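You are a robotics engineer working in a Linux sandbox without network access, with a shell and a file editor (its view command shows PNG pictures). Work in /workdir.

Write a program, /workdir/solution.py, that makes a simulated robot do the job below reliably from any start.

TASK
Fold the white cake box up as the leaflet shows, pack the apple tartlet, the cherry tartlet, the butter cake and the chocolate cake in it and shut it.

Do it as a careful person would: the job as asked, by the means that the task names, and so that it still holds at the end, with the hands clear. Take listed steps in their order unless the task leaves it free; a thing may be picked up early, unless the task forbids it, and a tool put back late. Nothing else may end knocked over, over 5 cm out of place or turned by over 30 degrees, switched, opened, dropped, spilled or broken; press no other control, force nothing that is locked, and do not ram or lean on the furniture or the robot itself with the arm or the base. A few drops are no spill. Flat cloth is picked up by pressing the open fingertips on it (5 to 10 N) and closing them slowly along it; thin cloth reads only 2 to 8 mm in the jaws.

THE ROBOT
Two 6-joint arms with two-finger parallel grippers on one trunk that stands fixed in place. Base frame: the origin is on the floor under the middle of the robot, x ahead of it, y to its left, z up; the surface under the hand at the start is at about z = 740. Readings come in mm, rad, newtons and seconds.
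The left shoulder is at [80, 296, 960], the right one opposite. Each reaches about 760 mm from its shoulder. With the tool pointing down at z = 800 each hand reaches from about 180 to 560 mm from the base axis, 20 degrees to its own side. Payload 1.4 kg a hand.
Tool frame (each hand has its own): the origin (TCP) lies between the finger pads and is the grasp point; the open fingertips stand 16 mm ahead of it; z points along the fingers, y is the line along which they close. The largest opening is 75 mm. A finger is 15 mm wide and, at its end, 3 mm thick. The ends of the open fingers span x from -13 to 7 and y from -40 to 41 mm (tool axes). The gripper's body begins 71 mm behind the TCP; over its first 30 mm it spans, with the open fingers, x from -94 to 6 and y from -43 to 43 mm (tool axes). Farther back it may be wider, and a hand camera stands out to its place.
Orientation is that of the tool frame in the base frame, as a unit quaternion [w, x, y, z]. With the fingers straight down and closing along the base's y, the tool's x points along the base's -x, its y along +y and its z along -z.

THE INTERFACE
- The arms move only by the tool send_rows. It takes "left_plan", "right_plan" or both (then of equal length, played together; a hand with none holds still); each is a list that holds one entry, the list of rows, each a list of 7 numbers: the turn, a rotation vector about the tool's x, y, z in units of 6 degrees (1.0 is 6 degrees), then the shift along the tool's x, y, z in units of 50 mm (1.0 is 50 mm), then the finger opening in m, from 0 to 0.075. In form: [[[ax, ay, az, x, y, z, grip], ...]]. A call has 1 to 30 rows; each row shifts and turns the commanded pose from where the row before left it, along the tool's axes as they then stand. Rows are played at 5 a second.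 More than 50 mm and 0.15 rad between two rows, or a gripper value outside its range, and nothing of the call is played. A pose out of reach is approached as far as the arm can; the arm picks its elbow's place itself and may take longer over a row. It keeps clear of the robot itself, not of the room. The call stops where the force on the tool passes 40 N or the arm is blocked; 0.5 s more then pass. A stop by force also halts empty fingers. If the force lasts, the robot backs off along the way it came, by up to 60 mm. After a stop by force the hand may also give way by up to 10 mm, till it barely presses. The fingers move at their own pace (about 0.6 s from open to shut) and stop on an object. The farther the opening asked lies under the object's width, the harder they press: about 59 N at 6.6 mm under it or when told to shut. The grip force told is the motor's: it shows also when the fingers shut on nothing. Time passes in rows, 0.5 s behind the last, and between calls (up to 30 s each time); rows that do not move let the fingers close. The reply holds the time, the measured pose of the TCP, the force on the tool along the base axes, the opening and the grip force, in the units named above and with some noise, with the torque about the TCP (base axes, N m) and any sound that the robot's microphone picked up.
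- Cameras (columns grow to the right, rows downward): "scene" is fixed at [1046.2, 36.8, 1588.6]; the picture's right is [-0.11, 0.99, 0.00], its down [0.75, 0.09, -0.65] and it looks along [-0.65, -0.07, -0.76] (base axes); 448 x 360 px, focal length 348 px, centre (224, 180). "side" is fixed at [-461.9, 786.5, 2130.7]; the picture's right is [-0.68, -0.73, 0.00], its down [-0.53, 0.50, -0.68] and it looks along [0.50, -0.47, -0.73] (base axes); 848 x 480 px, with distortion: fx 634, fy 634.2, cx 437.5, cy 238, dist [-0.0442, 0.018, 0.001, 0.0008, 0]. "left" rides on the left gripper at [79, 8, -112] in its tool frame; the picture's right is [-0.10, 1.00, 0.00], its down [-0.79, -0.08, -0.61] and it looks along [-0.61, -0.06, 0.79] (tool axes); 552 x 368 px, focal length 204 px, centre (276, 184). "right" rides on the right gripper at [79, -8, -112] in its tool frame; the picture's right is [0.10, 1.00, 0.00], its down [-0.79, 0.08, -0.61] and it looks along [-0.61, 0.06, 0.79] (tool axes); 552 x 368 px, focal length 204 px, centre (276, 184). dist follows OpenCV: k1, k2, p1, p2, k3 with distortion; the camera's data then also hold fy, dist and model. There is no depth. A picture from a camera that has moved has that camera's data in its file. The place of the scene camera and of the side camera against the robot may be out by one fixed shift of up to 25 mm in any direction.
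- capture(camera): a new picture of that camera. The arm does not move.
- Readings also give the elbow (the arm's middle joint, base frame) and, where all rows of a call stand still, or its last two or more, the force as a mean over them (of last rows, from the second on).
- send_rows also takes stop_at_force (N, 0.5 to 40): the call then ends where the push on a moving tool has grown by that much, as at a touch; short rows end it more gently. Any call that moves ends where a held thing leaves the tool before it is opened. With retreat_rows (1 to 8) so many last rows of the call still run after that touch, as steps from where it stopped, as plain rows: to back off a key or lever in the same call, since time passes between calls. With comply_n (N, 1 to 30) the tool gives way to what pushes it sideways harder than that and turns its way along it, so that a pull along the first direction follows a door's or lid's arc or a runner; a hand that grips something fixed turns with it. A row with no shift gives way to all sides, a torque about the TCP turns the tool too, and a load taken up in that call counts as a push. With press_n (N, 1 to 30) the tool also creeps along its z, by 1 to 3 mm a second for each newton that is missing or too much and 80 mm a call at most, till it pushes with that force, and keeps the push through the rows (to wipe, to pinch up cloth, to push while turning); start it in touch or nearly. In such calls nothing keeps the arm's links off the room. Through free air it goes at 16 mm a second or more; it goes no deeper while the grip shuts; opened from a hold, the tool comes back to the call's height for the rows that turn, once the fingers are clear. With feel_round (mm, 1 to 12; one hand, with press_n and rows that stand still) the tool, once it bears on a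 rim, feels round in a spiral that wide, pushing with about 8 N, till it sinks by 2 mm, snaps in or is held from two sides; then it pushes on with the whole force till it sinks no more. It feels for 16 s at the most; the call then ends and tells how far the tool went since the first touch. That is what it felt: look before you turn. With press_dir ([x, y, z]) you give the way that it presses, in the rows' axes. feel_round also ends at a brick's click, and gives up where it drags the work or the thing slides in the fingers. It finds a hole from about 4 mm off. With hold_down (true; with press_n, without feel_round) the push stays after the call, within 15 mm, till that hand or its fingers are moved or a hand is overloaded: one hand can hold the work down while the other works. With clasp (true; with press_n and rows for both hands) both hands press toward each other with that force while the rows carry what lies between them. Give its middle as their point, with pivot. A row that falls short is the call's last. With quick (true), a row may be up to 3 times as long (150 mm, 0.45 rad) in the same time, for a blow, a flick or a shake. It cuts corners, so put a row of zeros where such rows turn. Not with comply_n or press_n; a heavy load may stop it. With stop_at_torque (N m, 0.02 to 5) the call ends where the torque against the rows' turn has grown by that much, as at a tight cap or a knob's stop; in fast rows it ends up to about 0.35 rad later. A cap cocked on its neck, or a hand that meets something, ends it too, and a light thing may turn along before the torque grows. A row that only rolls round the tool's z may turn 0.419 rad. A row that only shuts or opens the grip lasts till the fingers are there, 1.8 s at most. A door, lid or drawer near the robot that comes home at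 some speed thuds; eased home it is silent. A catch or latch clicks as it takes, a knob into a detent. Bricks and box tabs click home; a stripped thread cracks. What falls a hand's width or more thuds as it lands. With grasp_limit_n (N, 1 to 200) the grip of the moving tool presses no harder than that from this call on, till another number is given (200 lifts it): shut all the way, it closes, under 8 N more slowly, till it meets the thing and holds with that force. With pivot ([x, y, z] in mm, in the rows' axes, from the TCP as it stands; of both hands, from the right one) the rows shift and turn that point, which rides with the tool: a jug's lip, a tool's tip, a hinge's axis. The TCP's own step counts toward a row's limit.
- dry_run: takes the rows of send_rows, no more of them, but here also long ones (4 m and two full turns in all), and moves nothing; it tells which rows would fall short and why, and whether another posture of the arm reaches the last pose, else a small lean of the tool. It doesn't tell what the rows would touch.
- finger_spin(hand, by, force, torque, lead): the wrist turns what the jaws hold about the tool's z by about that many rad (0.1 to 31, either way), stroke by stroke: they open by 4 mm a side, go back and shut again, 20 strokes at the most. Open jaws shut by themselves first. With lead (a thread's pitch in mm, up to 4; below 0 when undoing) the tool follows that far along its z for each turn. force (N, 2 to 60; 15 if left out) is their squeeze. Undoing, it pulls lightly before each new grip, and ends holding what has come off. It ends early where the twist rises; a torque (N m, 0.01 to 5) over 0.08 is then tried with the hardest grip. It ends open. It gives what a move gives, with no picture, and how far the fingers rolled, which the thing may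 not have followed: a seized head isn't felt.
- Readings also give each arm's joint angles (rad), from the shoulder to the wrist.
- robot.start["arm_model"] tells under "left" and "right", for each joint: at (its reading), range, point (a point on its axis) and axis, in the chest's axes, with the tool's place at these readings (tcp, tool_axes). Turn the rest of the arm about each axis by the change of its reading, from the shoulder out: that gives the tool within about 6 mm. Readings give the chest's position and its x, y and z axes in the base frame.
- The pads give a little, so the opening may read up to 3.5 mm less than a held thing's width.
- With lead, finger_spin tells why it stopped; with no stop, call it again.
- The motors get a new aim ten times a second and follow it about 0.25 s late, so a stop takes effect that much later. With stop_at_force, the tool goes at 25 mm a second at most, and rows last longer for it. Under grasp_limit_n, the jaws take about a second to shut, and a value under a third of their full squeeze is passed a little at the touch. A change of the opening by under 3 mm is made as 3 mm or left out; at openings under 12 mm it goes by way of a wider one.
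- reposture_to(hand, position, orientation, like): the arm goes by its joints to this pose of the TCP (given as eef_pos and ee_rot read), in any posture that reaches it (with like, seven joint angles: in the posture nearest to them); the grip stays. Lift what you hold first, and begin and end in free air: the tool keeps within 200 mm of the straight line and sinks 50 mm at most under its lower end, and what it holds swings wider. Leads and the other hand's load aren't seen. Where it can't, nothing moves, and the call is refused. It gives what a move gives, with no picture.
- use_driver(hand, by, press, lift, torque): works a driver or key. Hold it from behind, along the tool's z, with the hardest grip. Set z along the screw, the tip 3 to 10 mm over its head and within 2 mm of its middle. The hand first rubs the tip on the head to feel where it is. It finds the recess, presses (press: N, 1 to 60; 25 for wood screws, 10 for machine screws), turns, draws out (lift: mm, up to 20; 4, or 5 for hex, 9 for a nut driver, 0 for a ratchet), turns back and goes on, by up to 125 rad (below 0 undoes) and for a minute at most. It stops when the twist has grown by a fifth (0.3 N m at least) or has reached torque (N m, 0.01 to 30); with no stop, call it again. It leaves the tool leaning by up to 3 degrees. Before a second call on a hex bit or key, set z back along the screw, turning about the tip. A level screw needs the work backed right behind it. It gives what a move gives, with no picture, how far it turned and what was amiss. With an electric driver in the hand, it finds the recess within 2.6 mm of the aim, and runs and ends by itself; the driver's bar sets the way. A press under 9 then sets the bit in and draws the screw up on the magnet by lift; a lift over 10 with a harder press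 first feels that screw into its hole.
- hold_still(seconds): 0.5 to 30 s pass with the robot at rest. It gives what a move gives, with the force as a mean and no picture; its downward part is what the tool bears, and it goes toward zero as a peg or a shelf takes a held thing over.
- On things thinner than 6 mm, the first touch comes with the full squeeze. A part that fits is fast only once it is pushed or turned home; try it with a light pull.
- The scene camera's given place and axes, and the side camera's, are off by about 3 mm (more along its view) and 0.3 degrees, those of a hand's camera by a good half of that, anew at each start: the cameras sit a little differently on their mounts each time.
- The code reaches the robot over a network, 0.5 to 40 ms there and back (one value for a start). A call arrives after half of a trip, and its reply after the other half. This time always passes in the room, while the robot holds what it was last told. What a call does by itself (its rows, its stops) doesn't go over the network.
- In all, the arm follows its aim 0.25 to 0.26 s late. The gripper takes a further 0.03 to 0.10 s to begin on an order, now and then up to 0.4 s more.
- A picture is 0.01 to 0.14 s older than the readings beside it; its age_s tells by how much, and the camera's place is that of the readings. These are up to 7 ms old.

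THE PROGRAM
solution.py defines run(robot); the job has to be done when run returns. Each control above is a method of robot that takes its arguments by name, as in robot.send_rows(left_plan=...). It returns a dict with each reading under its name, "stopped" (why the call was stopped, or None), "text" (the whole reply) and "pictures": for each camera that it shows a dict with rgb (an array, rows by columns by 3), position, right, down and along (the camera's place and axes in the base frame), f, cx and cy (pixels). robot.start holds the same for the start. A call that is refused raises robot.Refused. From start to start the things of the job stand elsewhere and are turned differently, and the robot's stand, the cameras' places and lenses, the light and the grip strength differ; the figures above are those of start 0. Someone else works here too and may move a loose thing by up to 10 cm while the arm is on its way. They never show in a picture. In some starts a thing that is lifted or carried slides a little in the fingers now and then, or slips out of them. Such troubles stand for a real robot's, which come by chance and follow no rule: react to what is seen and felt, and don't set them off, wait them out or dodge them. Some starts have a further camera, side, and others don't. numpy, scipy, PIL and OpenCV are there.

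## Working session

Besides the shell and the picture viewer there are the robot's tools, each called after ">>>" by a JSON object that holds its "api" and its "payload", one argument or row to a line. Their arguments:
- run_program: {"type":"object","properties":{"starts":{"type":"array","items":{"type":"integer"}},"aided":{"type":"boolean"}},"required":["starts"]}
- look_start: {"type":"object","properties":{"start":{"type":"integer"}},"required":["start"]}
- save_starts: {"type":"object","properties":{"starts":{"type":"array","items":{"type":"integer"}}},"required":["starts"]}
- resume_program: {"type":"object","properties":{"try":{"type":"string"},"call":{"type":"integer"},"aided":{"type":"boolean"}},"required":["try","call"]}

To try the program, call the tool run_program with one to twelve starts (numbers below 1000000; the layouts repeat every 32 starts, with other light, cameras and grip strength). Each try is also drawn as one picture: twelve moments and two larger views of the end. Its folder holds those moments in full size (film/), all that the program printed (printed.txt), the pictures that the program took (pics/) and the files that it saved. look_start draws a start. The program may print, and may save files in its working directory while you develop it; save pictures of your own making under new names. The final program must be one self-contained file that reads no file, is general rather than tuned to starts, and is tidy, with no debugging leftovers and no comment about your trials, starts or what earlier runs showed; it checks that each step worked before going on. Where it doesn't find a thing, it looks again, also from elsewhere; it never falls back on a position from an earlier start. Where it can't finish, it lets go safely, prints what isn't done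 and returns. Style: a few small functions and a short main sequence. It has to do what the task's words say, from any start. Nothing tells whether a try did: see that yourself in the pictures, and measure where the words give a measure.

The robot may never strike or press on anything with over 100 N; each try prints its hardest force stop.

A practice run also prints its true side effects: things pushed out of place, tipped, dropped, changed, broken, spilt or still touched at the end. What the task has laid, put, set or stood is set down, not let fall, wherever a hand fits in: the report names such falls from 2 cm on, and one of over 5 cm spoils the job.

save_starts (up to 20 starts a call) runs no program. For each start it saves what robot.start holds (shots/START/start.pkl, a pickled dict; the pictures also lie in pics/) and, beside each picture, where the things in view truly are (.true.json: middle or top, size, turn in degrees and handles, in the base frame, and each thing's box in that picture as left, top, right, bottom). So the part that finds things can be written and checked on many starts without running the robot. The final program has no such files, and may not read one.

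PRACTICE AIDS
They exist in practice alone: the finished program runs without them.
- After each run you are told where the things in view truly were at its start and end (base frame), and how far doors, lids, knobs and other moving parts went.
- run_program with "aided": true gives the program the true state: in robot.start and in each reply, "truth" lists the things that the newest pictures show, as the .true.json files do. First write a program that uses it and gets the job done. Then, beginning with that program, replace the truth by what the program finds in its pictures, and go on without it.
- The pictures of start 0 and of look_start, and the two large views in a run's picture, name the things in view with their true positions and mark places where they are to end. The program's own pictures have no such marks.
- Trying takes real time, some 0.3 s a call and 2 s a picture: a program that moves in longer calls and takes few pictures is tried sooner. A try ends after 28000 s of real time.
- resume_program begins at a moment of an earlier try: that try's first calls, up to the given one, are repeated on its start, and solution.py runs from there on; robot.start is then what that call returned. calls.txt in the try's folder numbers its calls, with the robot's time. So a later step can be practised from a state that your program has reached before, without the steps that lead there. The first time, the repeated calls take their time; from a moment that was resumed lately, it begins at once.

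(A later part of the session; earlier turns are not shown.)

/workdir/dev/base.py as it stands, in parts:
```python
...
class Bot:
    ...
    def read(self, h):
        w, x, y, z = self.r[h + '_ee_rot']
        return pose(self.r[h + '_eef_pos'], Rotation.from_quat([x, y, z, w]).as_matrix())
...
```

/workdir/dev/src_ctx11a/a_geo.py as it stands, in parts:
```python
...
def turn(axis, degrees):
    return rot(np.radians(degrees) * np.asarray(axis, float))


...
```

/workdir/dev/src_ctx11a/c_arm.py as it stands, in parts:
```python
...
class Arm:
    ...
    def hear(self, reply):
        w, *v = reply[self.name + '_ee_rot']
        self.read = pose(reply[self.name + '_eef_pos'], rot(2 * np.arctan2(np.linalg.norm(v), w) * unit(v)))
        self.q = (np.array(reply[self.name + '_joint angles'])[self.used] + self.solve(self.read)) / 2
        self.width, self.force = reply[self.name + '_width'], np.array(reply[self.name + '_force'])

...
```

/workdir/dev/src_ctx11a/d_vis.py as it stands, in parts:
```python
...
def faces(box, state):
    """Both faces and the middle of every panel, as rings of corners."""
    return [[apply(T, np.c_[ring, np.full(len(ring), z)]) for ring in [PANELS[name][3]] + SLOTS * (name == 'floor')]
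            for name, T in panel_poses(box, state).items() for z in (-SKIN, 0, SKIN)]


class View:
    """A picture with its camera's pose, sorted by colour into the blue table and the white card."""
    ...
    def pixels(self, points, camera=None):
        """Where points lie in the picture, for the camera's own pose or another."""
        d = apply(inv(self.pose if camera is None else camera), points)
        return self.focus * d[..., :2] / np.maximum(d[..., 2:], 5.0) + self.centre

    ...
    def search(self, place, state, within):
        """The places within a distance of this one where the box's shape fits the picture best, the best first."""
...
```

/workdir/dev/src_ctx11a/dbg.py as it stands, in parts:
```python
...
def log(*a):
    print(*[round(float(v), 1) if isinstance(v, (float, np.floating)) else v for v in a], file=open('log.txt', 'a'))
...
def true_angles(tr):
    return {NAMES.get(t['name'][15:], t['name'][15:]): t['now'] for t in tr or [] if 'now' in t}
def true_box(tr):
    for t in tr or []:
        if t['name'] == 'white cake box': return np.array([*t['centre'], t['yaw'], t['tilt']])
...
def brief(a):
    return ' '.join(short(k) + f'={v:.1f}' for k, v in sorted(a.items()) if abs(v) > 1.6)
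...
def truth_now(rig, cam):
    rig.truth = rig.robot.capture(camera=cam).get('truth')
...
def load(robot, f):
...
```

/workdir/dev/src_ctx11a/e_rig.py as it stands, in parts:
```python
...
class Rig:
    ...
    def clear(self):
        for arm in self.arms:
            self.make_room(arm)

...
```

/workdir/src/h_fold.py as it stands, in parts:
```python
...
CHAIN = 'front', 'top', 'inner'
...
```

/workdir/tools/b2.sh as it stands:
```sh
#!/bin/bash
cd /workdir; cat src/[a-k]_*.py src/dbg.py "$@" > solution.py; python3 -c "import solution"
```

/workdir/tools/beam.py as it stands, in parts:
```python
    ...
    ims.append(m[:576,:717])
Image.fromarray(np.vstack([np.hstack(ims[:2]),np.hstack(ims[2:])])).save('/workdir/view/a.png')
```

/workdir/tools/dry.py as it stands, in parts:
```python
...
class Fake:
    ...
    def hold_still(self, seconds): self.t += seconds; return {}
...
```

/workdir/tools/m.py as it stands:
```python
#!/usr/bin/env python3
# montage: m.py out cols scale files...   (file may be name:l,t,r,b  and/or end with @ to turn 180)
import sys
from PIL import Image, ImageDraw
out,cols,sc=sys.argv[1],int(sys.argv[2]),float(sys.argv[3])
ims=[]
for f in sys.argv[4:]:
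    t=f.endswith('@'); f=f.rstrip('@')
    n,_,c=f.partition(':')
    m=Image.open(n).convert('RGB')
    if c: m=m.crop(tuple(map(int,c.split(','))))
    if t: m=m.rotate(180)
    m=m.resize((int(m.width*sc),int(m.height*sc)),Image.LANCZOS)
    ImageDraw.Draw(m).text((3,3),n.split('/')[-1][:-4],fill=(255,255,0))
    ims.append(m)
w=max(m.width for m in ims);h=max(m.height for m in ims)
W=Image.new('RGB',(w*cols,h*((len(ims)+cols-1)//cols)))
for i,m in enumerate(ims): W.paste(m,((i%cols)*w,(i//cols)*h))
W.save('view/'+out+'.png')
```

```bash
cd /workdir && cat > tools/V <<'E'
#!/bin/bash
# V run_start from to [width]: log lines between two SAVED marks
awk -v a="SAVED $2" -v b="SAVED $3" 'index($0,a){p=1} index($0,b){p=0} p' /workdir/runs/$1/log.txt | /workdir/tools/F ${4:-200}
E
chmod +x tools/V; tools/V 053_start2 204 999 220 | head -14; echo; tools/V 053_start12 041 090 220
```

```text
plan fold the left back ear ('left', (3.8)) ('right', (1.0))
 look208 118 141 285 [-0.1 -0.2 1.1 -0.2 0.3 -0.5] rs:88~1/83 
 look212 0 0 213 none
TROUBLE the box is not as expected
 look220 0 0 315 none
 look220 5 6 143 none
 look220 14 20 119 none
 look222 0 0 357 none
 look222 15 21 206 none
 look222 14 18 150 none
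 look224 0 0 222 none
 look224 0 0 222 none
 look224 5 8 104 none
 look226 2 2 370 none

plan bend the right side ('right', 9.5) ('left', (5.2))
 look45 103 103 210 [-2 0.4 4 0 -0.5 0.1] ls:47~2/1 
 look48 149 159 236 [-1.1 -0.1 -0.3 0 0.3 -0 ] ls:47~2/1 BELIED
TROUBLE the box is not as expected
 look55 214 229 296 [2.2 1.3 0.3 0.1 -0.2 0.3] rs:5~3/12 ls:48~2/1 rfe:0~8/0 rbe:5~2/1 
 look57 205 206 230 [-3 2.2 1.4 0 0.6 -0.4] rs:6~3/12 rfe:-1~4/0 rbe:6~2/1 
 look62 209 212 254 [3.4 1.2 3.3 0.1 -0.2 0.1] rs:9~1/12 ls:48~2/1 rfe:-0~2/0 rbe:4~2/0 
 look64 165 166 236 [-0.9 -1.6 -1.6 0 0 -0.1] 
survey [447.3 -94.2 -56.2] [448 -101 742 -57 0.] low 3 tall 2
STEP bend right side 173.3
plan bend the right side ('right', 12.5) ('left', (5.1))
 look69 99 101 213 [-1.2 0.1 0.8 0.1 -0.2 -0 ] ls:48~2/1 
 look72 160 171 228 [1 -0.3 -0.8 0.1 0.3 0.1] ls:48~2/1 BELIED
TROUBLE the box is not as expected
 look79 196 206 285 [0.9 -0.1 -0.8 0 0.3 -0.3] rs:21~6/12 ls:48~1/1 rfe:1~8/0 rbe:-3~5/1 
 look81 208 208 229 [1.6 -0.6 -0.4 0.1 0.1 0.1] rs:15~3/12 rfe:-3~3/0 rbe:-1~2/1 
 look86 227 232 254 [2.6 1.5 2.1 0.2 -0.1 0.1] rs:10~1/12 ls:48~1/1 rfe:-0~2/0 rbe:3~2/0 
 look88 169 169 239 [-1.6 -0.2 -0.2 0 -0.1 -0.1] 
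survey [447.3 -95 -56.4] [448 -101 742 -57 0.] low 3 tall 2
STEP bend right side 243.0
```

```bash
cd /workdir && tools/V 053_start2 181 204 220 | tail -8;  grep -n "SAVED" runs/053_start2/log.txt | tail -4; sed -n '/^SAVED 204/,/look212/p' runs/053_start2/log.txt | cut -c1-200; sed -n 203,214p runs/053_start2/calls.txt | cut -c1-200; ls runs/053_start2/pics | tail -48 | head -12; tools/V 053_start12 0 041 220 | tail -22
```

```text
83:SAVED 145 at call 145
93:SAVED 164 at call 164
102:SAVED 184 at call 184
112:SAVED 204 at call 204
SAVED 204 at call 204
plan fold the left back ear ('left', np.float64(3.8)) ('right', np.float64(1.0))
  look208 118 141 285 [-0.1 -0.2  1.1 -0.2  0.3 -0.5] rs:88~1/83 
  look212 0 0 213 none
203 486.7 s capture
204 486.8 s capture
205 490.9 s send_rows
206 497.5 s send_rows
207 499.4 s send_rows
208 499.5 s capture
209 502.8 s send_rows
210 509.4 s send_rows
211 512.1 s send_rows
212 512.1 s capture
213 514.2 s send_rows
214 515.8 s send_rows
276_right.json
276_right.png
278_right.json
278_right.png
281_right.json
281_right.png
283_right.json
283_right.png
287_right.json
287_right.png
289_right.json
289_right.png
 look146 161 169 226 [0.4 -0.3 -0.9 -0 0.1 0.1] ls:46~1/1 BELIED
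TROUBLE the box is not as expected
 look153 192 217 268 [6.5 1.8 -1 0.2 -0.2 0.2] rs:7~3/12 ls:47~1/1 rfe:0~8/0 rbe:4~2/0 
 look155 141 148 306 [-3.7 2.2 2.6 -0.1 0.3 -0.4] rs:10~2/12 rfe:3~2/0 
 look160 225 227 247 [1.2 1.7 2.8 0.1 -0.2 0.1] rs:10~1/12 ls:46~1/1 rfe:0~2/0 rbe:4~3/0 
 look162 179 179 274 [-0.9 -1.2 -1.2 0.1 0.1 -0.1] rbe:3~2/0 
survey [448.4 -94.4 -56.4] [450 -101 742 -57 0.] low 3 tall 2
STEP bend right side 445.6
plan bend the right side ('right', 7.5) ('left', (5.2))
 look167 99 100 216 [-1.5 -1.4 -0.8 0.2 -0.3 -0.1] ls:47~1/1 
 look170 157 170 234 [-3.1 0.1 -1.8 -0.2 -0.1 0.1] ls:47~1/1 BELIED
TROUBLE the box is not as expected
 look177 192 212 273 [4.3 1.2 -1 0 -0.3 0.2] rs:5~3/12 ls:47~1/1 rfe:0~8/0 rbe:4~2/0 
 look179 210 248 260 [-0.8 3.5 -1 0.3 -0.1 -0.1] rs:5~2/12 ls:48~1/1 rfe:2~2/0 
 look184 268 274 316 [1.2 0.5 2.5 0 0.3 -0.2] rs:9~1/12 ls:48~1/1 rfe:0~2/0 rbe:3~2/0 
 look187 178 180 262 [-0.9 -0.6 -0.2 -0.2 0 0.1] ls:48~1/1 
survey [451 -94.9 -56 ] [450 -101 742 -57 0.] low 3 tall 2
STEP bend right side 517.9
plan bend the right side ('right', 12.5) ('left', (6.1))
 look192 107 109 193 [0.7 1.3 1.4 -0 0.1 0.1] ls:48~1/1 
 look195 162 171 229 [-0.5 0.2 -0.6 -0.1 0 -0.1] ls:48~1/1 BELIED
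TROUBLE the box is not as expected
```

```bash
cd /workdir && ls runs/053_start2/film; python3 tools/m.py a 2 1 runs/053_start2/pics/208_*.png runs/053_start2/pics/212_*.png; ls view/a.png
```

```text
00_0s.png
01_25s.png
02_63s.png
03_89s.png
04_121s.png
05_161s.png
06_220s.png
07_280s.png
08_354s.png
09_445s.png
10_585s.png
11_722s.png
view/a.pngTraceback (most recent call last):
  File "/workdir/tools/m.py", line 10, in <module>
    m=Image.open(n).convert('RGB')
      ~~~~~~~~~~^^^
    fp = builtins.open(filename, "rb")
FileNotFoundError: [Errno 2] No such file or directory: 'runs/053_start2/pics/208_*.png'
```

```bash
cd /workdir && cat > tools/lk.py <<'E'
"""lk.py run_start n... : the pictures of looks with the expected outline drawn -> view/a.png"""
import sys, pickle; sys.path.insert(0,'/workdir')
import numpy as np, cv2, solution as S
out=[]
for n in sys.argv[2:]:
    d=pickle.load(open(f'/workdir/runs/{sys.argv[1]}/look{int(n):03d}.pkl','rb')); v=S.View(d['pic']); img=np.ascontiguousarray(d['pic']['rgb'])
    for rings in S.faces(np.eye(4), d['angles'])[1::3]:
        cv2.polylines(img,[np.int32(np.clip(v.pixels(r,d['C']),-3e3,3e3)) for r in rings],True,(255,0,0),1)
    cv2.putText(img,n,(5,20),0,0.7,(255,255,0),2); out.append(img)
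    print(n, S.true_box(d['truth']), S.brief(S.true_angles(d['truth'])), '| est', S.brief(d['angles']))
while len(out)%2 and len(out)>1: out.append(0*out[0])
cv2.imwrite('/workdir/view/a.png', np.vstack([np.hstack(out[i:i+2]) for i in range(0,len(out),2)])[...,::-1])
E
python3 tools/lk.py 053_start2 208 212; tools/V 053_start2 184 204 220; grep -n -i "thud\|heard" runs/053_start2/log.txt | cut -c1-200 | head
```

```text
208 [396.   2. 742. -89.   0.] lbe=-7.0 lfe=91.1 ls=84.9 rbe=92.0 rfe=91.8 rs=83.0 | est lbe=-7.0 lfe=91.8 ls=88.9 rbe=93.8 rfe=93.1 rs=89.5
212 [517. 515.   2. 129.   0.]  | est lbe=-7.3 lfe=91.8 ls=87.8 rbe=93.8 rfe=93.1 rs=88.2
plan fold the left front ear ('left', (6.2)) ('right', (1.0))
 look188 134 138 218 [1.4 -1.6 -0.7 0.1 0.1 -0.2] rs:89~1/83 ls:89~1/84 
 look192 80 81 171 [-1 0.8 0.5 0.1 -0.1 0.1] rs:90~1/83 ls:89~1/84 
 195 pinched off [-1.3 0.7 1.3] [-0.2 0.4 0.3] F [-1.6 -2.4 1.3] w 2.1 55.0 | [398 4 742 -90 0.] lfe=44.5 ls=88.3 rbe=92.0 rs=83.0
 197 bent off [0.9 -2.1 -0.2] [-0.7 -0.3 -0.3] F [-0.8 -0.7 0.2] w 1.9 54.9 | [396 2 742 -89 0.] lbe=-7.0 lfe=154.4 ls=87.8 rbe=92.0 rs=83.0
 203 folded off [-0.5 -2.5 1 ] [-0.3 0 0.1] F [0.1 -0 -1.1] w 34.0 0.0 | [396 2 742 -89 0.] lfe=91.1 ls=84.9 rbe=92.0 rs=83.0
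 look204 166 168 297 [2.1 0.6 1.3 0.1 -0.6 0.5] rs:90~1/83 ls:89~2/85 
STEP tuck left back ear 486.7
```

View /workdir/view/a.png

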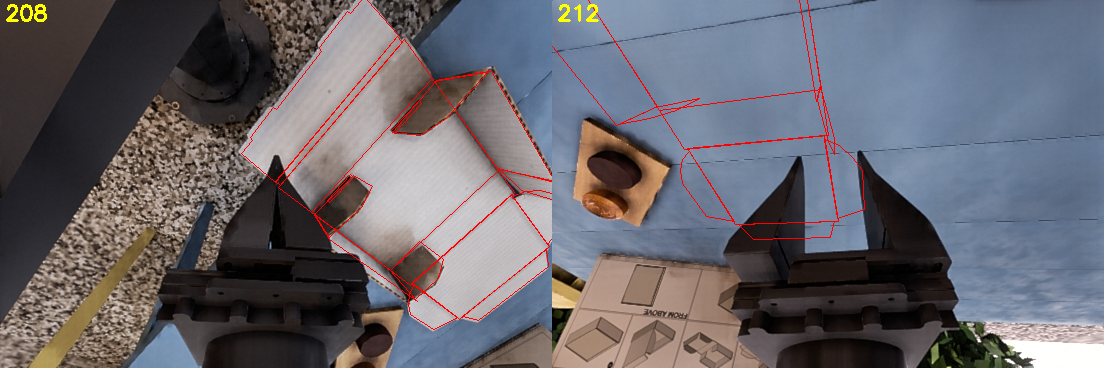

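```bash
cd /workdir && sed -n '1,/^SAVED 041/p' runs/053_start12/log.txt | tools/F 220 | tail -16; python3 tools/lk.py 053_start12 39 41 48 55
```

```text
 look16 251 255 278 [-16.4 14.6 27.4 1.8 4.1 -1.4] 
 look18 209 220 274 [0.5 1.3 0.3 0.1 -0.2 0.3] 
 look20 157 159 198 [-1.3 1.8 2.2 0.1 -0 -0.2] 
 look22 212 214 214 [-2.7 -6.2 -2.9 0.4 -0.8 -0.4] 
survey [439.7 -98.9 -56.8] [447 -102 741 -57 0.] low 3 tall 2
STEP pry right side 56.2
plan pry up the right side ('left', 0.0) ('right', (1.0))
 look26 174 182 260 [3.4 -7.7 -7.4 -0 0.4 -0.3] 
 look29 106 106 158 [0 -1.1 -0.2 0.1 -0.2 -0.4] 
 felt -6.4
 32 edge off [3.6 -1.1 2.6] [-0.5 -0.6 -0.4] F [-4.5 -0.7 3.8] w 45.6 3.1 | [447 -102 742 -57 0.] 
 34 top off [-0.8 -1.4 -7.3] [-0.8 0.3 -0.1] F [-7.5 -1.1 0.4] w 45.2 2.5 | [458 -118 795 -57 38.] bac=11.6 fro=3.8 ls=6.0 rs=38.1
 38 pried off [-1.5 0.6 0.1] [-0 0.2 -0.2] F [-0.5 0.3 -0.3] w 44.8 0.0 | [447 -102 742 -57 0.] rs=12.0
 inspect right 29.2
 look41 138 151 307 [2.7 1.2 1.3 0.1 0.2 -0.3] rs:12~2/12 ls:47~2/1 
STEP bend right side 97.2Traceback (most recent call last):
  File "/workdir/tools/lk.py", line 6, in <module>
    d=pickle.load(open(f'/workdir/runs/{sys.argv[1]}/look{int(n):03d}.pkl','rb')); v=S.View(d['pic']); img=np.ascontiguousarray(d['pic']['rgb'])
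                  ~~~~^^^^^^^^^^^^^^^^^^^^^^^^^^^^^^^^^^^^^^^^^^^^^^^^^^^^^^^^^^
FileNotFoundError: [Errno 2] No such file or directory: '/workdir/runs/053_start12/look039.pkl'
```

```bash
cd /workdir && python3 tools/lk.py 053_start12 41 48 55 62
```

```text
41 [ 447. -102.  742.  -57.    0.] rs=12.0 | est ls=51.0 rs=20.0
48 [ 447. -102.  741.  -57.    0.] rs=12.0 | est ls=46.6 rs=10.8
55 [ 448. -101.  742.  -57.    0.] rs=12.0 | est ls=46.6 rs=10.0
62 [ 448. -101.  742.  -57.    0.] rs=12.0 | est ls=47.8 rbe=5.6 rs=6.3
```

View /workdir/view/a.png

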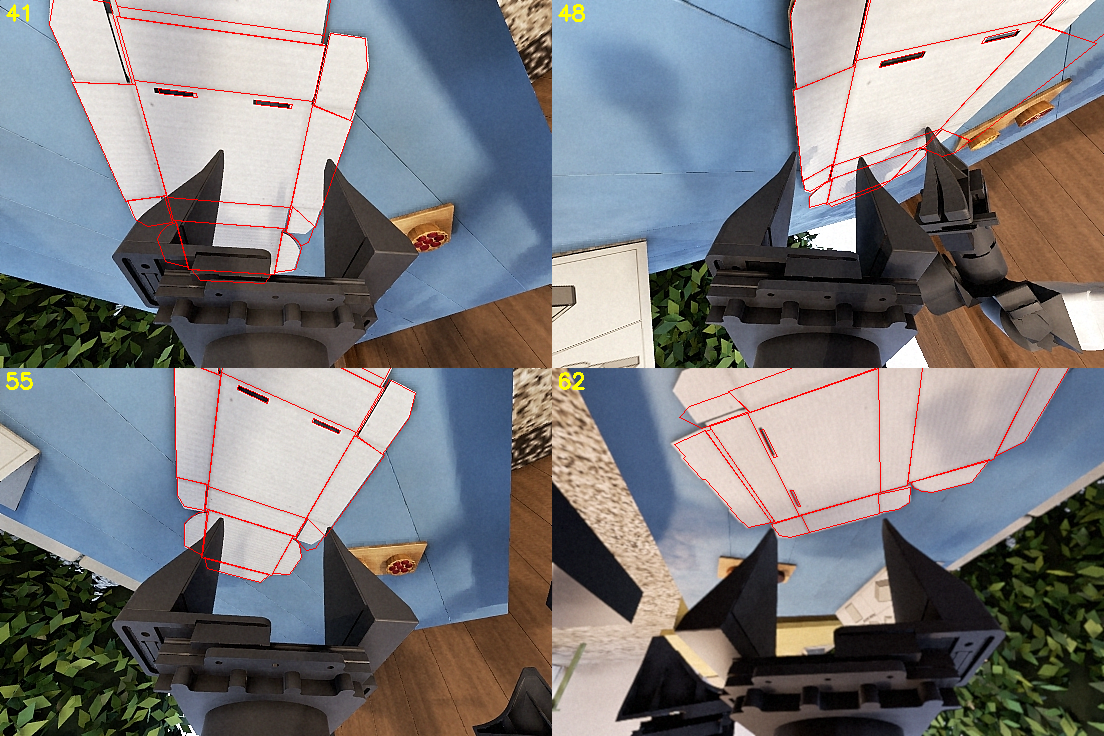

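```bash
cd /workdir && tools/V 053_start4 248 374 250 | grep -v -E "^ look|pinched|moved" | sed -E 's/[lr]be=[-0-9.]+ //g; s/ \[[^]]*\] F / F /' | cut -c1-210
```

```text
plan move [417 -2 310.] [400 -25 -40.]
plan roll the front wall over ('right', 3.8) ('left', (4.9))
 268 behind off [3.7 -1.3 1.1] F [-0.2 -0.1 0.7] w 12.0 0.0 | [387 -22 741 -41 0.] fro=19.9 lfe=90.5 ls=83.8 rfe=90.6 rs=84.6
 271 rolled off [6.4 1.5 -2.5] F [0.5 2.9 4.8] w 49.3 1.0 | [387 -22 741 -41 0.] fro=85.3 inn=27.1 lfe=91.3 ls=90.6 rfe=91.3 rs=90.6 top=90.2
 273 down off [5.7 0.6 -2.5] F [-0.3 -3.4 2.5] w 36.2 2.4 | [387 -22 741 -41 0.] fro=90.5 inn=45.5 lfe=91.3 ls=90.3 rfe=91.4 rs=90.3 top=97.7
 275 squeezed off [5.6 1.3 -1 ] F [0 -1.4 -2.1] w 8.3 49.8 | [388 -21 741 -41 0.] fro=90.1 inn=110.1 lfe=89.7 ls=88.4 rfe=89.7 rs=88.4 top=70.1
 277 ratchet off [6.8 -0.5 -1 ] F [0.5 0.2 -0.1] w 8.3 50.0 | [388 -21 742 -41 0.] fro=90.2 inn=108.7 lfe=89.7 ls=88.3 rfe=89.7 rs=88.3 top=71.6
 279 ratchet off [6.6 -0.6 -1.1] F [-0.6 0 0.2] w 8.3 50.2 | [388 -22 742 -41 0.] fro=90.2 inn=108.8 lfe=89.8 ls=88.3 rfe=89.8 rs=88.3 top=71.4
 281 ratchet off [6.5 -0.5 -0.9] F [-0.7 -0.2 0.3] w 8.3 50.0 | [388 -22 742 -41 0.] fro=90.2 inn=108.8 lfe=89.7 ls=88.3 rfe=89.7 rs=88.3 top=71.4
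 283 ratchet off [6.9 -1.1 -1.1] F [1.4 -1.7 0.8] w 8.3 49.7 | [387 -22 742 -41 0.] fro=90.3 inn=108.7 lfe=89.8 ls=88.3 rfe=89.8 rs=88.3 top=71.5
 285 ratchet off [6.7 -1 -0.9] F [0.4 -0.6 -0.1] w 8.3 49.2 | [387 -22 742 -41 0.] fro=90.3 inn=108.8 lfe=89.8 ls=88.3 rfe=89.8 rs=88.3 top=71.4
 289 standing 0 off [7.7 3.9 1.6] F [0.6 -0.4 -0.5] w 24.3 0.1 | [387 -22 742 -41 0.] fro=51.8 inn=63.6 lfe=88.0 ls=84.7 rfe=88.1 rs=84.7 top=51.6
plan press the tabs home ('left', 0.0)
 295 pressed off [-3.9 2 -7.8] F [1.2 -1.4 30.6] w 0.0 38.6 | [387 -22 742 -41 0.] fro=51.2 inn=67.9 lfe=89.6 ls=90.3 rfe=89.6 rs=90.2 top=54.7
 298 locked 0 off [-1.4 3.9 -3.9] F [-0.6 0.4 -0.3] w 0.0 38.9 | [387 -22 742 -41 0.] fro=51.2 inn=63.2 lfe=90.6 ls=85.3 rfe=90.8 rs=85.2 top=53.5
TROUBLE only 0
STEP close_front tabs 613.3
plan roll the front wall over ('right', 3.8) ('left', (1.6))
 306 behind off [1.6 4.7 1.3] F [1 0.3 0.9] w 56.3 0.0 | [387 -22 741 -41 0.] fro=51.2 inn=63.1 lfe=90.6 ls=85.2 rfe=90.8 rs=85.1 top=53.5
 308 rolled off [-0.1 -17.2 1.7] F [0.2 -3.7 4.9] w 56.6 1.4 | [387 -22 741 -41 0.] fro=24.0 inn=78.4 lfe=99.7 ls=84.8 rfe=100.1 rs=85.5 top=76.2
 310 down off [2.7 8.5 -3.2] F [-1.2 -2 4.2] w 35.4 0.1 | [387 -22 741 -41 0.] fro=35.5 inn=97.7 lfe=91.5 ls=82.7 rfe=101.9 rs=83.4 top=84.5
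STOP stopped in row 8 (right hand): the held thing left the tool; the commanded pose is now the measured one
 313 squeezed off [1.6 4.6 -1.8] F [1.3 2 -0.4] w 2.2 50.0 | [379 -23 742 -35 0.] fro=20.3 inn=103.7 lfe=91.5 ls=78.3 rfe=96.6 rs=82.0 top=74.1
 315 ratchet off [1.2 -2.2 -0.5] F [0.4 1.9 -0.1] w 2.1 50.0 | [375 -27 742 -35 0.] fro=11.9 inn=86.0 lfe=91.5 ls=78.3 rfe=95.7 rs=81.5 top=64.3
 317 ratchet off [0.2 -2.6 -0.4] F [1.6 0.1 0.4] w 2.1 49.8 | [375 -27 742 -35 0.] fro=19.2 inn=66.0 lfe=91.4 ls=78.3 rfe=95.7 rs=81.7 top=55.0
 319 ratchet off [-0.9 -2.8 -0.8] F [0.5 1.4 1.2] w 2.1 50.4 | [375 -27 742 -35 0.] fro=20.4 inn=64.3 lfe=91.4 ls=78.3 rfe=95.5 rs=81.8 top=52.9
 321 ratchet off [-1.4 -2.9 -0.9] F [0.9 0.8 0.1] w 2.1 50.0 | [375 -27 742 -35 0.] fro=21.2 inn=63.8 lfe=91.4 ls=78.3 rfe=95.4 rs=81.8 top=51.6
 323 ratchet off [-1.5 -3.5 -0.9] F [0.1 -0.1 0 ] w 2.1 50.1 | [374 -28 742 -35 0.] fro=21.8 inn=62.9 lfe=91.4 ls=78.3 rfe=95.2 rs=81.8 top=50.6
 327 standing 0 off [-0.9 -1.2 0.1] F [-0.3 0 -0.9] w 24.0 0.0 | [374 -28 742 -35 0.] fro=24.6 inn=57.6 lfe=91.4 ls=78.3 rfe=91.6 rs=81.8 top=47.6
plan press the tabs home ('left', 0.0)
 334 pressed off [-23.7 18.6 -45 ] F [2.3 -1 19.9] w 0.0 38.8 | [374 -28 741 -35 0.] fro=24.6 inn=57.6 lfe=91.4 ls=78.3 rfe=91.6 rs=81.8 top=47.6
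 337 locked 0 off [1.2 4.3 -0.4] F [-1.4 -0 -0.7] w 0.0 38.3 | [374 -28 742 -35 0.] fro=24.7 inn=57.6 lfe=91.3 ls=78.3 rfe=91.6 rs=81.8 top=47.6
TROUBLE only 0
STEP close_front tabs 668.5
plan roll the front wall over ('right', 3.8) ('left', (1.6))
 344 behind off [-1.2 -3 2 ] F [-0.3 -2.1 -0.2] w 56.0 0.1 | [374 -28 741 -35 0.] fro=24.7 inn=57.6 lfe=91.3 ls=78.3 rfe=91.6 rs=81.8 top=47.6
 346 rolled off [-1.3 0.8 1.3] F [0.7 -1.3 1 ] w 56.2 0.1 | [374 -28 741 -35 0.] fro=24.6 inn=57.6 lfe=91.3 ls=78.3 rfe=96.1 rs=81.6 top=47.6
 348 down off [-3.3 0.9 -2.9] F [-1.4 -1.9 4.1] w 35.8 0.0 | [374 -28 741 -35 0.] fro=24.6 inn=57.6 lfe=91.3 ls=78.3 rfe=97.5 rs=81.6 top=47.6
 350 squeezed off [-0.4 3.2 -0.7] F [0.1 1.9 0.3] w 2.2 41.9 | [378 -27 741 -33 0.] fro=25.0 inn=57.6 lfe=91.3 ls=78.3 rfe=97.3 rs=83.0 top=47.6
 352 ratchet off [-0 0.3 -1.2] F [-0.2 2.3 0.2] w 2.2 49.7 | [378 -28 741 -33 0.] fro=24.6 inn=57.2 lfe=91.3 ls=78.3 rfe=96.1 rs=83.0 top=47.0
 354 ratchet off [-0.7 -0.1 -1.1] F [0.3 3.1 1.2] w 2.2 49.9 | [378 -28 741 -33 0.] fro=24.6 inn=56.7 lfe=91.3 ls=78.3 rfe=95.7 rs=83.0 top=46.2
 356 ratchet off [-0.8 -0.4 -1.2] F [-0.2 1.7 0.2] w 2.2 49.7 | [377 -28 741 -33 0.] fro=24.6 inn=56.3 lfe=91.3 ls=78.3 rfe=95.6 rs=83.0 top=45.9
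 358 ratchet off [-1 -0.3 -1.2] F [0.5 2.2 1.1] w 2.2 50.2 | [377 -28 741 -33 0.] fro=24.6 inn=56.1 lfe=91.3 ls=78.3 rfe=95.8 rs=83.0 top=45.6
 360 ratchet off [-1.2 -0.3 -1.2] F [-0.5 2.6 0.4] w 2.2 50.0 | [377 -28 741 -33 0.] fro=24.6 inn=55.8 lfe=91.3 ls=78.3 rfe=95.8 rs=82.9 top=45.4
 364 standing 0 off [-0.5 -1.7 -0.7] F [0.2 0.4 -1.5] w 24.2 0.2 | [377 -28 742 -33 0.] fro=24.6 inn=52.6 lfe=91.3 ls=78.3 rfe=91.6 rs=82.9 top=43.4
plan press the tabs home ('left', 0.0)
 370 pressed off [-22.1 -1.5 -45.6] F [0.6 1 17.4] w 0.0 39.1 | [376 -28 741 -34 0.] inn=63.4 lfe=91.3 ls=78.3 rfe=91.6 rs=82.9 top=49.4
 373 locked 0 off [1.8 1.1 0.4] F [4.4 -1.3 -0.6] w 0.0 38.3 | [376 -29 742 -34 0.] fro=15.0 inn=62.0 lfe=91.3 ls=78.3 rfe=91.6 rs=82.9 top=49.7
TROUBLE only 0
STEP close_front tabs 721.1
```

```bash
cd /workdir && for s in 1 3 6 8 9 10 11 13 4; do echo "== $s"; grep -E " (rolled|down|squeezed|ratchet|standing|pressed|locked) " runs/053_start$s/log.txt | grep top= | python3 -c "
import sys,re
out=[]
for l in sys.stdin:
    g=lambda k:(re.search(k+r'=([-\d.]+)',l) or [0,'0'])[1]
    tag=l.split()[1]; off=re.search(r'off \[(.*?)\]',l)[1].split(); w=re.search(r'w ([\d.]+) ([\d.]+)',l); F=re.search(r' F \[(.*?)\]',l)[1].split()
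    if tag=='ratchet': out.append(g('top'))
    elif tag in('squeezed',): out.append(f'SQ z{off[2]} y{off[1]} Fz{F[2]} w{w[1]} {g(\"top\")}')
    elif tag=='down': out.append(f'\n DN z{off[2]} Fz{F[2]} inn{g(\"inn\")}')
    elif tag!='rolled': out.append(f'{tag[:3]} {g(\"fro\")}/{g(\"top\")}/{g(\"inn\")}'+(' '+'c'*l.count('click') if 'click' in l else ''))
print(' '.join(out)[:700])"; grep "plan roll" runs/053_start$s/log.txt | head -1 | cut -c30-; done
```

```text
== 1

 DN z2.4 Fz5.9 inn50.5 SQ z1.9 y2.9 Fz0. w8.4 72.2 77.5 78.5 79.6 80.5 80.8 sta 89.5/80.5/98.5
 ('right', 10.0) ('left', np.float64(1.0))
== 3

 DN z-1.8 Fz4.2 inn47.2 SQ z-0.1 y3.1 Fz-0.4 w8.7 72.2 77.9 79.3 80.3 80.8 81.3 sta 89.5/80.9/98.1
 ('right', 3.8) ('left', np.float64(5.5))
== 6

 DN z-2.9 Fz3.3 inn46.0 SQ z-1.7 y1.9 Fz-0.4 w8.7 72.4 76.6 78.1 79.2 80.0 80.7 sta 89.5/80.4/98.6
 ('right', 3.8) ('left', np.float64(5.3))
== 8

 DN z-3.1 Fz0.7 inn49.4 SQ z-2.6 y10.5 Fz-2.6 w8.6 72.8 76.4 77.4 78.0 78.5 78.9 sta 89.5/78.8/100.2 pre 90.5/88.6/90.5 cc loc 89.4/88.6/90.5
 ('right', 3.8) ('left', np.float64(4.7))
== 9

 DN z-2.1 Fz3.8 inn47.1 SQ z-0.3 y3.1 Fz-0.3 w8.7 72.2 76.8 78.1 79.0 79.9 80.3 sta 89.5/80.1/98.9
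 ('right', 3.8) ('left', np.float64(5.6))
== 10

 DN z-1.8 Fz4.7 inn49.4 SQ z0.3 y1.3 Fz1.6 w8.6 71.9 71.6 74.4 76.4 77.3 78.2 sta 89.5/78.3/100.7 pre 89.7/90.3/88.8 cc loc 89.4/90.6/88.5
 ('right', 3.8) ('left', np.float64(2.1))
== 11

 DN z-3.2 Fz3.6 inn49.0 SQ z-1.6 y3.2 Fz0.5 w8.4 72.2 71.8 74.8 76.6 77.7 78.6 sta 89.5/78.6/100.3 pre 89.5/89.3/89.9 cc loc 89.4/89.8/89.3
 ('right', 7.5) ('left', np.float64(1.0))
== 13

 DN z-4.3 Fz1.5 inn50.8 SQ z-2.8 y2.5 Fz-1.3 w8.7 72.6 77.3 78.7 79.5 80.2 80.6 sta 89.5/80.3/98.7
 ('right', 3.8) ('left', np.float64(1.0))
== 4

 DN z-2.5 Fz2.5 inn45.5 SQ z-1. y1.3 Fz-2.1 w8.3 70.1 71.6 71.4 71.4 71.5 71.4 sta 51.8/51.6/63.6 pre 51.2/54.7/67.9 loc 51.2/53.5/63.2 
 DN z-3.2 Fz4.2 inn97.7 SQ z-1.8 y4.6 Fz-0.4 w2.2 74.1 64.3 55.0 52.9 51.6 50.6 sta 24.6/47.6/57.6 pre 24.6/47.6/57.6 loc 24.7/47.6/57.6 
 DN z-2.9 Fz4.1 inn57.6 SQ z-0.7 y3.2 Fz0.3 w2.2 47.6 47.0 46.2 45.9 45.6 45.4 sta 24.6/43.4/52.6 pre 0/49.4/63.4 loc 15.0/49.7/62.0 
 DN z-2.2 Fz4.4 inn62.0 SQ z-0.7 y3.8 Fz-0.6 w2.2 49.7 49.6 49.6 49.6 49.6 49.6 sta 15.0/47.5/57.4 pre 0/40.5/65.5 loc 13.3/42.3/62.7 
 DN z-1.9 Fz5.2 inn62.7 SQ z2.2 y14.8 Fz-0.5 w0.0 42.4 42.4 42.4 42.4 42.4 42.4 sta 13.3/42.4/62.7 pre 0/39.2/70.0 loc 13.0/42.3/63.5 
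 DN z-2.1 Fz4.2 inn6
 ('right', 3.8) ('left', np.float64(4.9))
```

```bash
cd /workdir && sed -n 270,277p runs/053_start4/calls.txt; cat > /tmp/raw.py <<'E'
def run(robot):
    rig = load(robot, '053_start4/248'); rig.robot.calls = 275
    rig.reply = robot.hold_still(seconds=0.5); rig.hear(rig.reply); arm = rig.arms[0]
    B = turn(Z, -41); R = arm.read[:3, :3]
    def rows(steps, **o):
        rig.reply = rig.robot.send_rows(right_plan=[[[0, 0, 0, *map(float, R.T @ B @ [0, dy, dz] / 50), w / 1000] for dy, dz, w in steps]], **o); rig.hear(rig.reply)
        if rig.reply['stopped']: log('STOP', rig.reply['stopped'])
    def see(tag):
        truth_now(rig, 'right'); a = true_angles(rig.truth)
        f, t, i = np.radians([a['front'], a['front'] + a['top'], a['front'] + a['top'] + a['inner']])
        log(tag, 'w', arm.width, rig.reply['right_grip_force'], 'Fz', arm.force[2], 'tipz', arm.read[2, 3], [a[k] for k in CHAIN], 'tab', np.array([-74 - 47 * np.cos(f) - 7 * np.cos(t) - 46.5 * np.cos(i), 1.5 + 47 * np.sin(f) + 7 * np.sin(t) + 46.5 * np.sin(i)]), true_box(rig.truth)[-1], *rig.robot.heard); rig.robot.heard.clear()
    see('start')
    variant(rows, see, rig)
E
cat > /tmp/v.py <<'E'
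def variant(rows, see, rig):
    for lim in (14, 20, 28):
        rows([(0, 0, 13)] * 3, grasp_limit_n=200); see('open')
        rows([(0, 0, 0)] * 6, grasp_limit_n=lim); see(f'lim{lim}')
    rows([(0, 0, 13)] * 3, grasp_limit_n=200); see('open')
E
tools/b2.sh /tmp/raw.py /tmp/v.py
```

```text
270 570.3 s send_rows
271 570.3 s capture
272 573.8 s send_rows
273 573.9 s capture
274 581.6 s send_rows
275 581.6 s capture
276 583.4 s send_rows
277 583.4 s capture
```

>>> {"api": "resume_program", "payload": {
  "try": "053_start4",
  "call": 275,
  "aided": true
}}

```text
start 4: the program ran to its end; ended at 595 s after 16 calls; force stops 0; side effects: cake box is still touched; cake box front is still touched; picture: runs/054_start4/film.png
truly, at the start (base frame, mm): white cake box middle [468.0, 69.0, 741.0], turned 95.0 degrees; apple tartlet middle [266.0, 327.0, 757.0], turned -82.0 degrees; white cake box inside top [467.0, 69.0, 743.0], turned 95.0 degrees; cherry tartlet middle [351.0, 339.0, 757.0], turned -42.0 degrees; butter cake middle [337.0, -260.0, 757.0], turned -126.0 degrees; chocolate cake middle [299.0, -338.0, 757.0], turned -86.0 degrees; white cake box left lid wing middle [285.0, -48.0, 741.0], turned to 0.0 degrees (shut 90.0, open 0.0); white cake box left back ear middle [382.0, -49.0, 741.0], turned to 0.0 degrees (shut 90.0, open 0.0); white cake box right lid wing middle [267.0, 151.0, 741.0], turned to 0.0 degrees (shut 90.0, open 0.0); white cake box right back ear middle [362.0, 170.0, 741.0], turned to 0.0 degrees (shut 90.0, open 0.0); white cake box lid middle [279.0, 52.0, 741.0], turned to 0.0 degrees (shut 90.0, open 0.0); white cake box back wall middle [371.0, 60.0, 741.0], turned to -0.0 degrees (shut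 90.0, open 0.0); white cake box left side middle [478.0, -40.0, 741.0], turned to 0.0 degrees (shut 90.0, open 0.0); white cake box lid flap middle [191.0, 44.0, 741.0], turned to 0.0 degrees (shut 90.0, open 0.0); white cake box right side middle [458.0, 179.0, 741.0], turned to 0.0 degrees (shut 90.0, open 0.0); cake board middle [318.0, -299.0, 744.0], turned 154.0 degrees
truly, at the end (base frame, mm): white cake box middle [388.0, -21.0, 741.0], turned -41.0 degrees; apple tartlet middle [266.0, 327.0, 757.0], turned -82.0 degrees; white cake box inside top [389.0, -20.0, 743.0], turned -41.0 degrees; cherry tartlet middle [351.0, 339.0, 757.0], turned -42.0 degrees; butter cake middle [337.0, -260.0, 757.0], turned -126.0 degrees; chocolate cake middle [299.0, -338.0, 757.0], turned -86.0 degrees; white cake box inner wall middle [344.0, -72.0, 767.0], turned to 104.6 degrees (shut 90.0, open 0.0); white cake box front wall middle [339.0, -77.0, 765.0], turned to 89.7 degrees (shut 90.0, open 0.0); white cake box wall top middle [341.0, -75.0, 789.0], turned to 74.2 degrees (shut 90.0, open 0.0); white cake box right front ear middle [385.0, -113.0, 766.0], turned to 89.6 degrees (shut 90.0, open 0.0); white cake box back wall middle [452.0, 53.0, 741.0], turned to 0.0 degrees (shut 90.0, open 0.0); white cake box left back ear middle [388.0, 71.0, 766.0], turned to 91.8 degrees (shut 90.0, open 0.0); white cake box right back ear middle [480.0, -8.0, 766.0], turned to 91.9 degrees (shut 90.0, open 0.0); white cake box left front ear middle [298.0, -37.0, 766.0], turned to 89.6 degrees (shut 90.0, open 0.0); white cake box left side middle [322.0, 36.0, 765.0], turned to 88.5 degrees (shut 90.0, open 0.0); white cake box right side middle [454.0, -78.0, 765.0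], turned to 88.5 degrees (shut 90.0, open 0.0)
truly, parts that move: white cake box left lid wing turns from 90 (shut) to 0 (open) degrees: 0 at the start, 0 to 1.4 on the way, 1.2 at the end; white cake box left back ear turns from 90 (shut) to 0 (open) degrees: 0 at the start, -13.7 to 155.8 on the way, 91.8 at the end; white cake box right lid wing turns from 90 (shut) to 0 (open) degrees: 0 at the start, 0 to 1.3 on the way, 1.2 at the end; white cake box right back ear turns from 90 (shut) to 0 (open) degrees: 0 at the start, -17.4 to 155.9 on the way, 91.9 at the end; white cake box lid turns from 90 (shut) to 0 (open) degrees: 0 at the start, 0 to 7.6 on the way, -0 at the end; white cake box back wall turns from 90 (shut) to 0 (open) degrees: -0 at the start, -9.9 to 13.4 on the way, 0 at the end; white cake box left side turns from 90 (shut) to 0 (open) degrees: 0 at the start, 0 to 141.1 on the way, 88.5 at the end; white cake box lid flap turns from 90 (shut) to 0 (open) degrees: 0 at the start, 0 to 0.4 on the way, 0.4 at the end
```

```bash
cd /workdir && cat runs/$(ls runs | tail -1)/log.txt
```

```text
start w 8.3 50.1 Fz -2.2 tipz 759.5 [90.1, 70.1, 110.1] tab [-67.6   4.4] 0.0
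open w 13.6 0.7 Fz -1.3 tipz 759.4 [89.8, 69.7, 108.5] tab [-66.    4.5] 0.0
lim14 w 9.0 16.5 Fz 0.2 tipz 759.2 [90.0, 70.0, 110.1] tab [-67.5   4.4] 0.0
open w 13.1 0.6 Fz -0.9 tipz 759.2 [89.8, 69.7, 108.6] tab [-66.1   4.5] 0.0
lim20 w 9.0 17.6 Fz -0.2 tipz 759.3 [90.0, 71.8, 108.4] tab [-67.5   4.2] 0.0
open w 13.1 0.7 Fz -0.9 tipz 759.4 [89.7, 72.7, 106.1] tab [-66.4   4.1] 0.0
lim28 w 8.6 30.7 Fz 0.4 tipz 759.4 [89.8, 73.7, 106.6] tab [-67.5   4. ] 0.0
open w 13.0 0.9 Fz -0.8 tipz 759.2 [89.7, 74.2, 104.6] tab [-66.3   4. ] 0.0
```

```bash
cd /workdir && cat > /tmp/v.py <<'E'
def variant(rows, see, rig):
    for lim in (12, 12):
        rows([(0, 0, 13)] * 2 + [(0, 6, 13)] * 2 + [(0, 0, 13)], grasp_limit_n=200); see('up')
        rows([(0, 0, 0)] * 6, grasp_limit_n=lim); see(f'lim{lim}')
        for k in range(3):
            rows([(0, -8, 0)] * 2); see('drag')
        rows([(0, 9, 0)] * 4); see('relax')
    rows([(0, 0, 13)] * 3, grasp_limit_n=200); see('open')
E
tools/b2.sh /tmp/raw.py /tmp/v.py
```

```text
(no output)
```

>>> {"api": "resume_program", "payload": {
  "try": "053_start4",
  "call": 275,
  "aided": true
}}

```text
start 4: the program ran to its end; ended at 600 s after 28 calls; force stops 0; side effects: cake box is still touched; cake box front is still touched; picture: runs/055_start4/film.png
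truly, at the start (base frame, mm): white cake box middle [468.0, 69.0, 741.0], turned 95.0 degrees; apple tartlet middle [266.0, 327.0, 757.0], turned -82.0 degrees; white cake box inside top [467.0, 69.0, 743.0], turned 95.0 degrees; cherry tartlet middle [351.0, 339.0, 757.0], turned -42.0 degrees; butter cake middle [337.0, -260.0, 757.0], turned -126.0 degrees; chocolate cake middle [299.0, -338.0, 757.0], turned -86.0 degrees; white cake box left lid wing middle [285.0, -48.0, 741.0], turned to 0.0 degrees (shut 90.0, open 0.0); white cake box left back ear middle [382.0, -49.0, 741.0], turned to 0.0 degrees (shut 90.0, open 0.0); white cake box right lid wing middle [267.0, 151.0, 741.0], turned to 0.0 degrees (shut 90.0, open 0.0); white cake box right back ear middle [362.0, 170.0, 741.0], turned to 0.0 degrees (shut 90.0, open 0.0); white cake box lid middle [279.0, 52.0, 741.0], turned to 0.0 degrees (shut 90.0, open 0.0); white cake box back wall middle [371.0, 60.0, 741.0], turned to -0.0 degrees (shut 90.0, open 0.0); white cake box left side middle [478.0, -40.0, 741.0], turned to 0.0 degrees (shut 90.0, open 0.0); white cake box lid flap middle [191.0, 44.0, 741.0], turned to 0.0 degrees (shut 90.0, open 0.0); white cake box right side middle [458.0, 179.0, 741.0], turned to 0.0 degrees (shut 90.0, open 0.0); cake board middle [318.0, -299.0, 744.0], turned 154.0 degrees
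truly, at the end (base frame, mm): white cake box middle [388.0, -21.0, 741.0], turned -41.0 degrees; apple tartlet middle [266.0, 327.0, 757.0], turned -82.0 degrees; white cake box inside top [389.0, -20.0, 743.0], turned -41.0 degrees; cherry tartlet middle [351.0, 339.0, 757.0], turned -42.0 degrees; butter cake middle [337.0, -260.0, 757.0], turned -126.0 degrees; chocolate cake middle [299.0, -338.0, 757.0], turned -86.0 degrees; white cake box inner wall middle [344.0, -72.0, 767.0], turned to 99.6 degrees (shut 90.0, open 0.0); white cake box front wall middle [339.0, -77.0, 765.0], turned to 89.5 degrees (shut 90.0, open 0.0); white cake box wall top middle [342.0, -75.0, 789.0], turned to 79.3 degrees (shut 90.0, open 0.0); white cake box right front ear middle [385.0, -112.0, 766.0], turned to 89.6 degrees (shut 90.0, open 0.0); white cake box back wall middle [452.0, 53.0, 742.0], turned to 0.0 degrees (shut 90.0, open 0.0); white cake box left back ear middle [389.0, 71.0, 765.0], turned to 91.7 degrees (shut 90.0, open 0.0); white cake box right back ear middle [480.0, -8.0, 765.0], turned to 91.9 degrees (shut 90.0, open 0.0); white cake box left side middle [323.0, 36.0, 765.0], turned to 88.8 degrees (shut 90.0, open 0.0); white cake box right side middle [454.0, -78.0, 765.0], turned to 88.8 degrees (shut 90.0, open 0.0); white cake box lid middle [513.0, 123.0, 742.0], turned to -0.0 degrees (shut 90.0, open 0.0)
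truly, parts that move: white cake box left lid wing turns from 90 (shut) to 0 (open) degrees: 0 at the start, 0 to 0 on the way, 0 at the end; white cake box left back ear turns from 90 (shut) to 0 (open) degrees: 0 at the start, 0 to 91.8 on the way, 91.7 at the end; white cake box right lid wing turns from 90 (shut) to 0 (open) degrees: 0 at the start, 0 to 0 on the way, 0 at the end; white cake box right back ear turns from 90 (shut) to 0 (open) degrees: 0 at the start, 0 to 91.9 on the way, 91.9 at the end; white cake box lid turns from 90 (shut) to 0 (open) degrees: 0 at the start, -0.1 to 0 on the way, -0 at the end; white cake box back wall turns from 90 (shut) to 0 (open) degrees: -0 at the start, -0 to 0.1 on the way, 0 at the end; white cake box left side turns from 90 (shut) to 0 (open) degrees: 0 at the start, 0 to 88.8 on the way, 88.8 at the end; white cake box lid flap turns from 90 (shut) to 0 (open) degrees: 0 at the start, 0 to 0 on the way, 0 at the end
```

```bash
cd /workdir && cat runs/$(ls runs | tail -1)/log.txt
```

```text
start w 8.3 49.7 Fz -1.8 tipz 759.3 [90.1, 70.1, 110.1] tab [-67.6   4.4] 0.0
up w 13.4 0.9 Fz -1.2 tipz 767.7 [89.8, 69.6, 108.6] tab [-66.    4.5] 0.0
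lim12 w 9.0 14.2 Fz -0.2 tipz 768.1 [89.9, 72.4, 107.8] tab [-67.5   4.1] 0.0
drag w 9.0 14.1 Fz 3.6 tipz 767.9 [89.9, 72.4, 107.8] tab [-67.5   4.1] 0.0
drag w 9.0 14.2 Fz 11.7 tipz 767.8 [89.9, 72.5, 107.7] tab [-67.5   4.1] 0.0
drag w 9.4 16.0 Fz 21.3 tipz 764.5 [90.5, 80.0, 100.4] tab [-67.4   3.2] 0.0 heard=click, click
relax w 9.1 14.6 Fz 1.0 tipz 764.9 [90.5, 80.0, 100.4] tab [-67.4   3.2] 0.0
up w 13.1 0.7 Fz -2.1 tipz 769.1 [89.5, 79.4, 99.6] tab [-66.3   3.4] 0.0
lim12 w 9.1 16.9 Fz 0.1 tipz 769.3 [90.1, 79.9, 100.5] tab [-67.4   3.2] 0.0
drag w 9.1 17.0 Fz 4.7 tipz 769.0 [90.1, 79.9, 100.5] tab [-67.4   3.2] 0.0
drag w 9.1 16.6 Fz 12.2 tipz 768.8 [90.1, 79.9, 100.5] tab [-67.4   3.2] 0.0
drag w 9.4 18.3 Fz 24.0 tipz 767.7 [90.5, 79.9, 100.5] tab [-67.4   3.2] 0.0
relax w 9.1 16.6 Fz 2.9 tipz 767.9 [90.5, 79.9, 100.5] tab [-67.4   3.2] 0.0
open w 13.3 1.1 Fz 0.9 tipz 767.8 [89.5, 79.3, 99.6] tab [-66.2   3.4] 0.0
```

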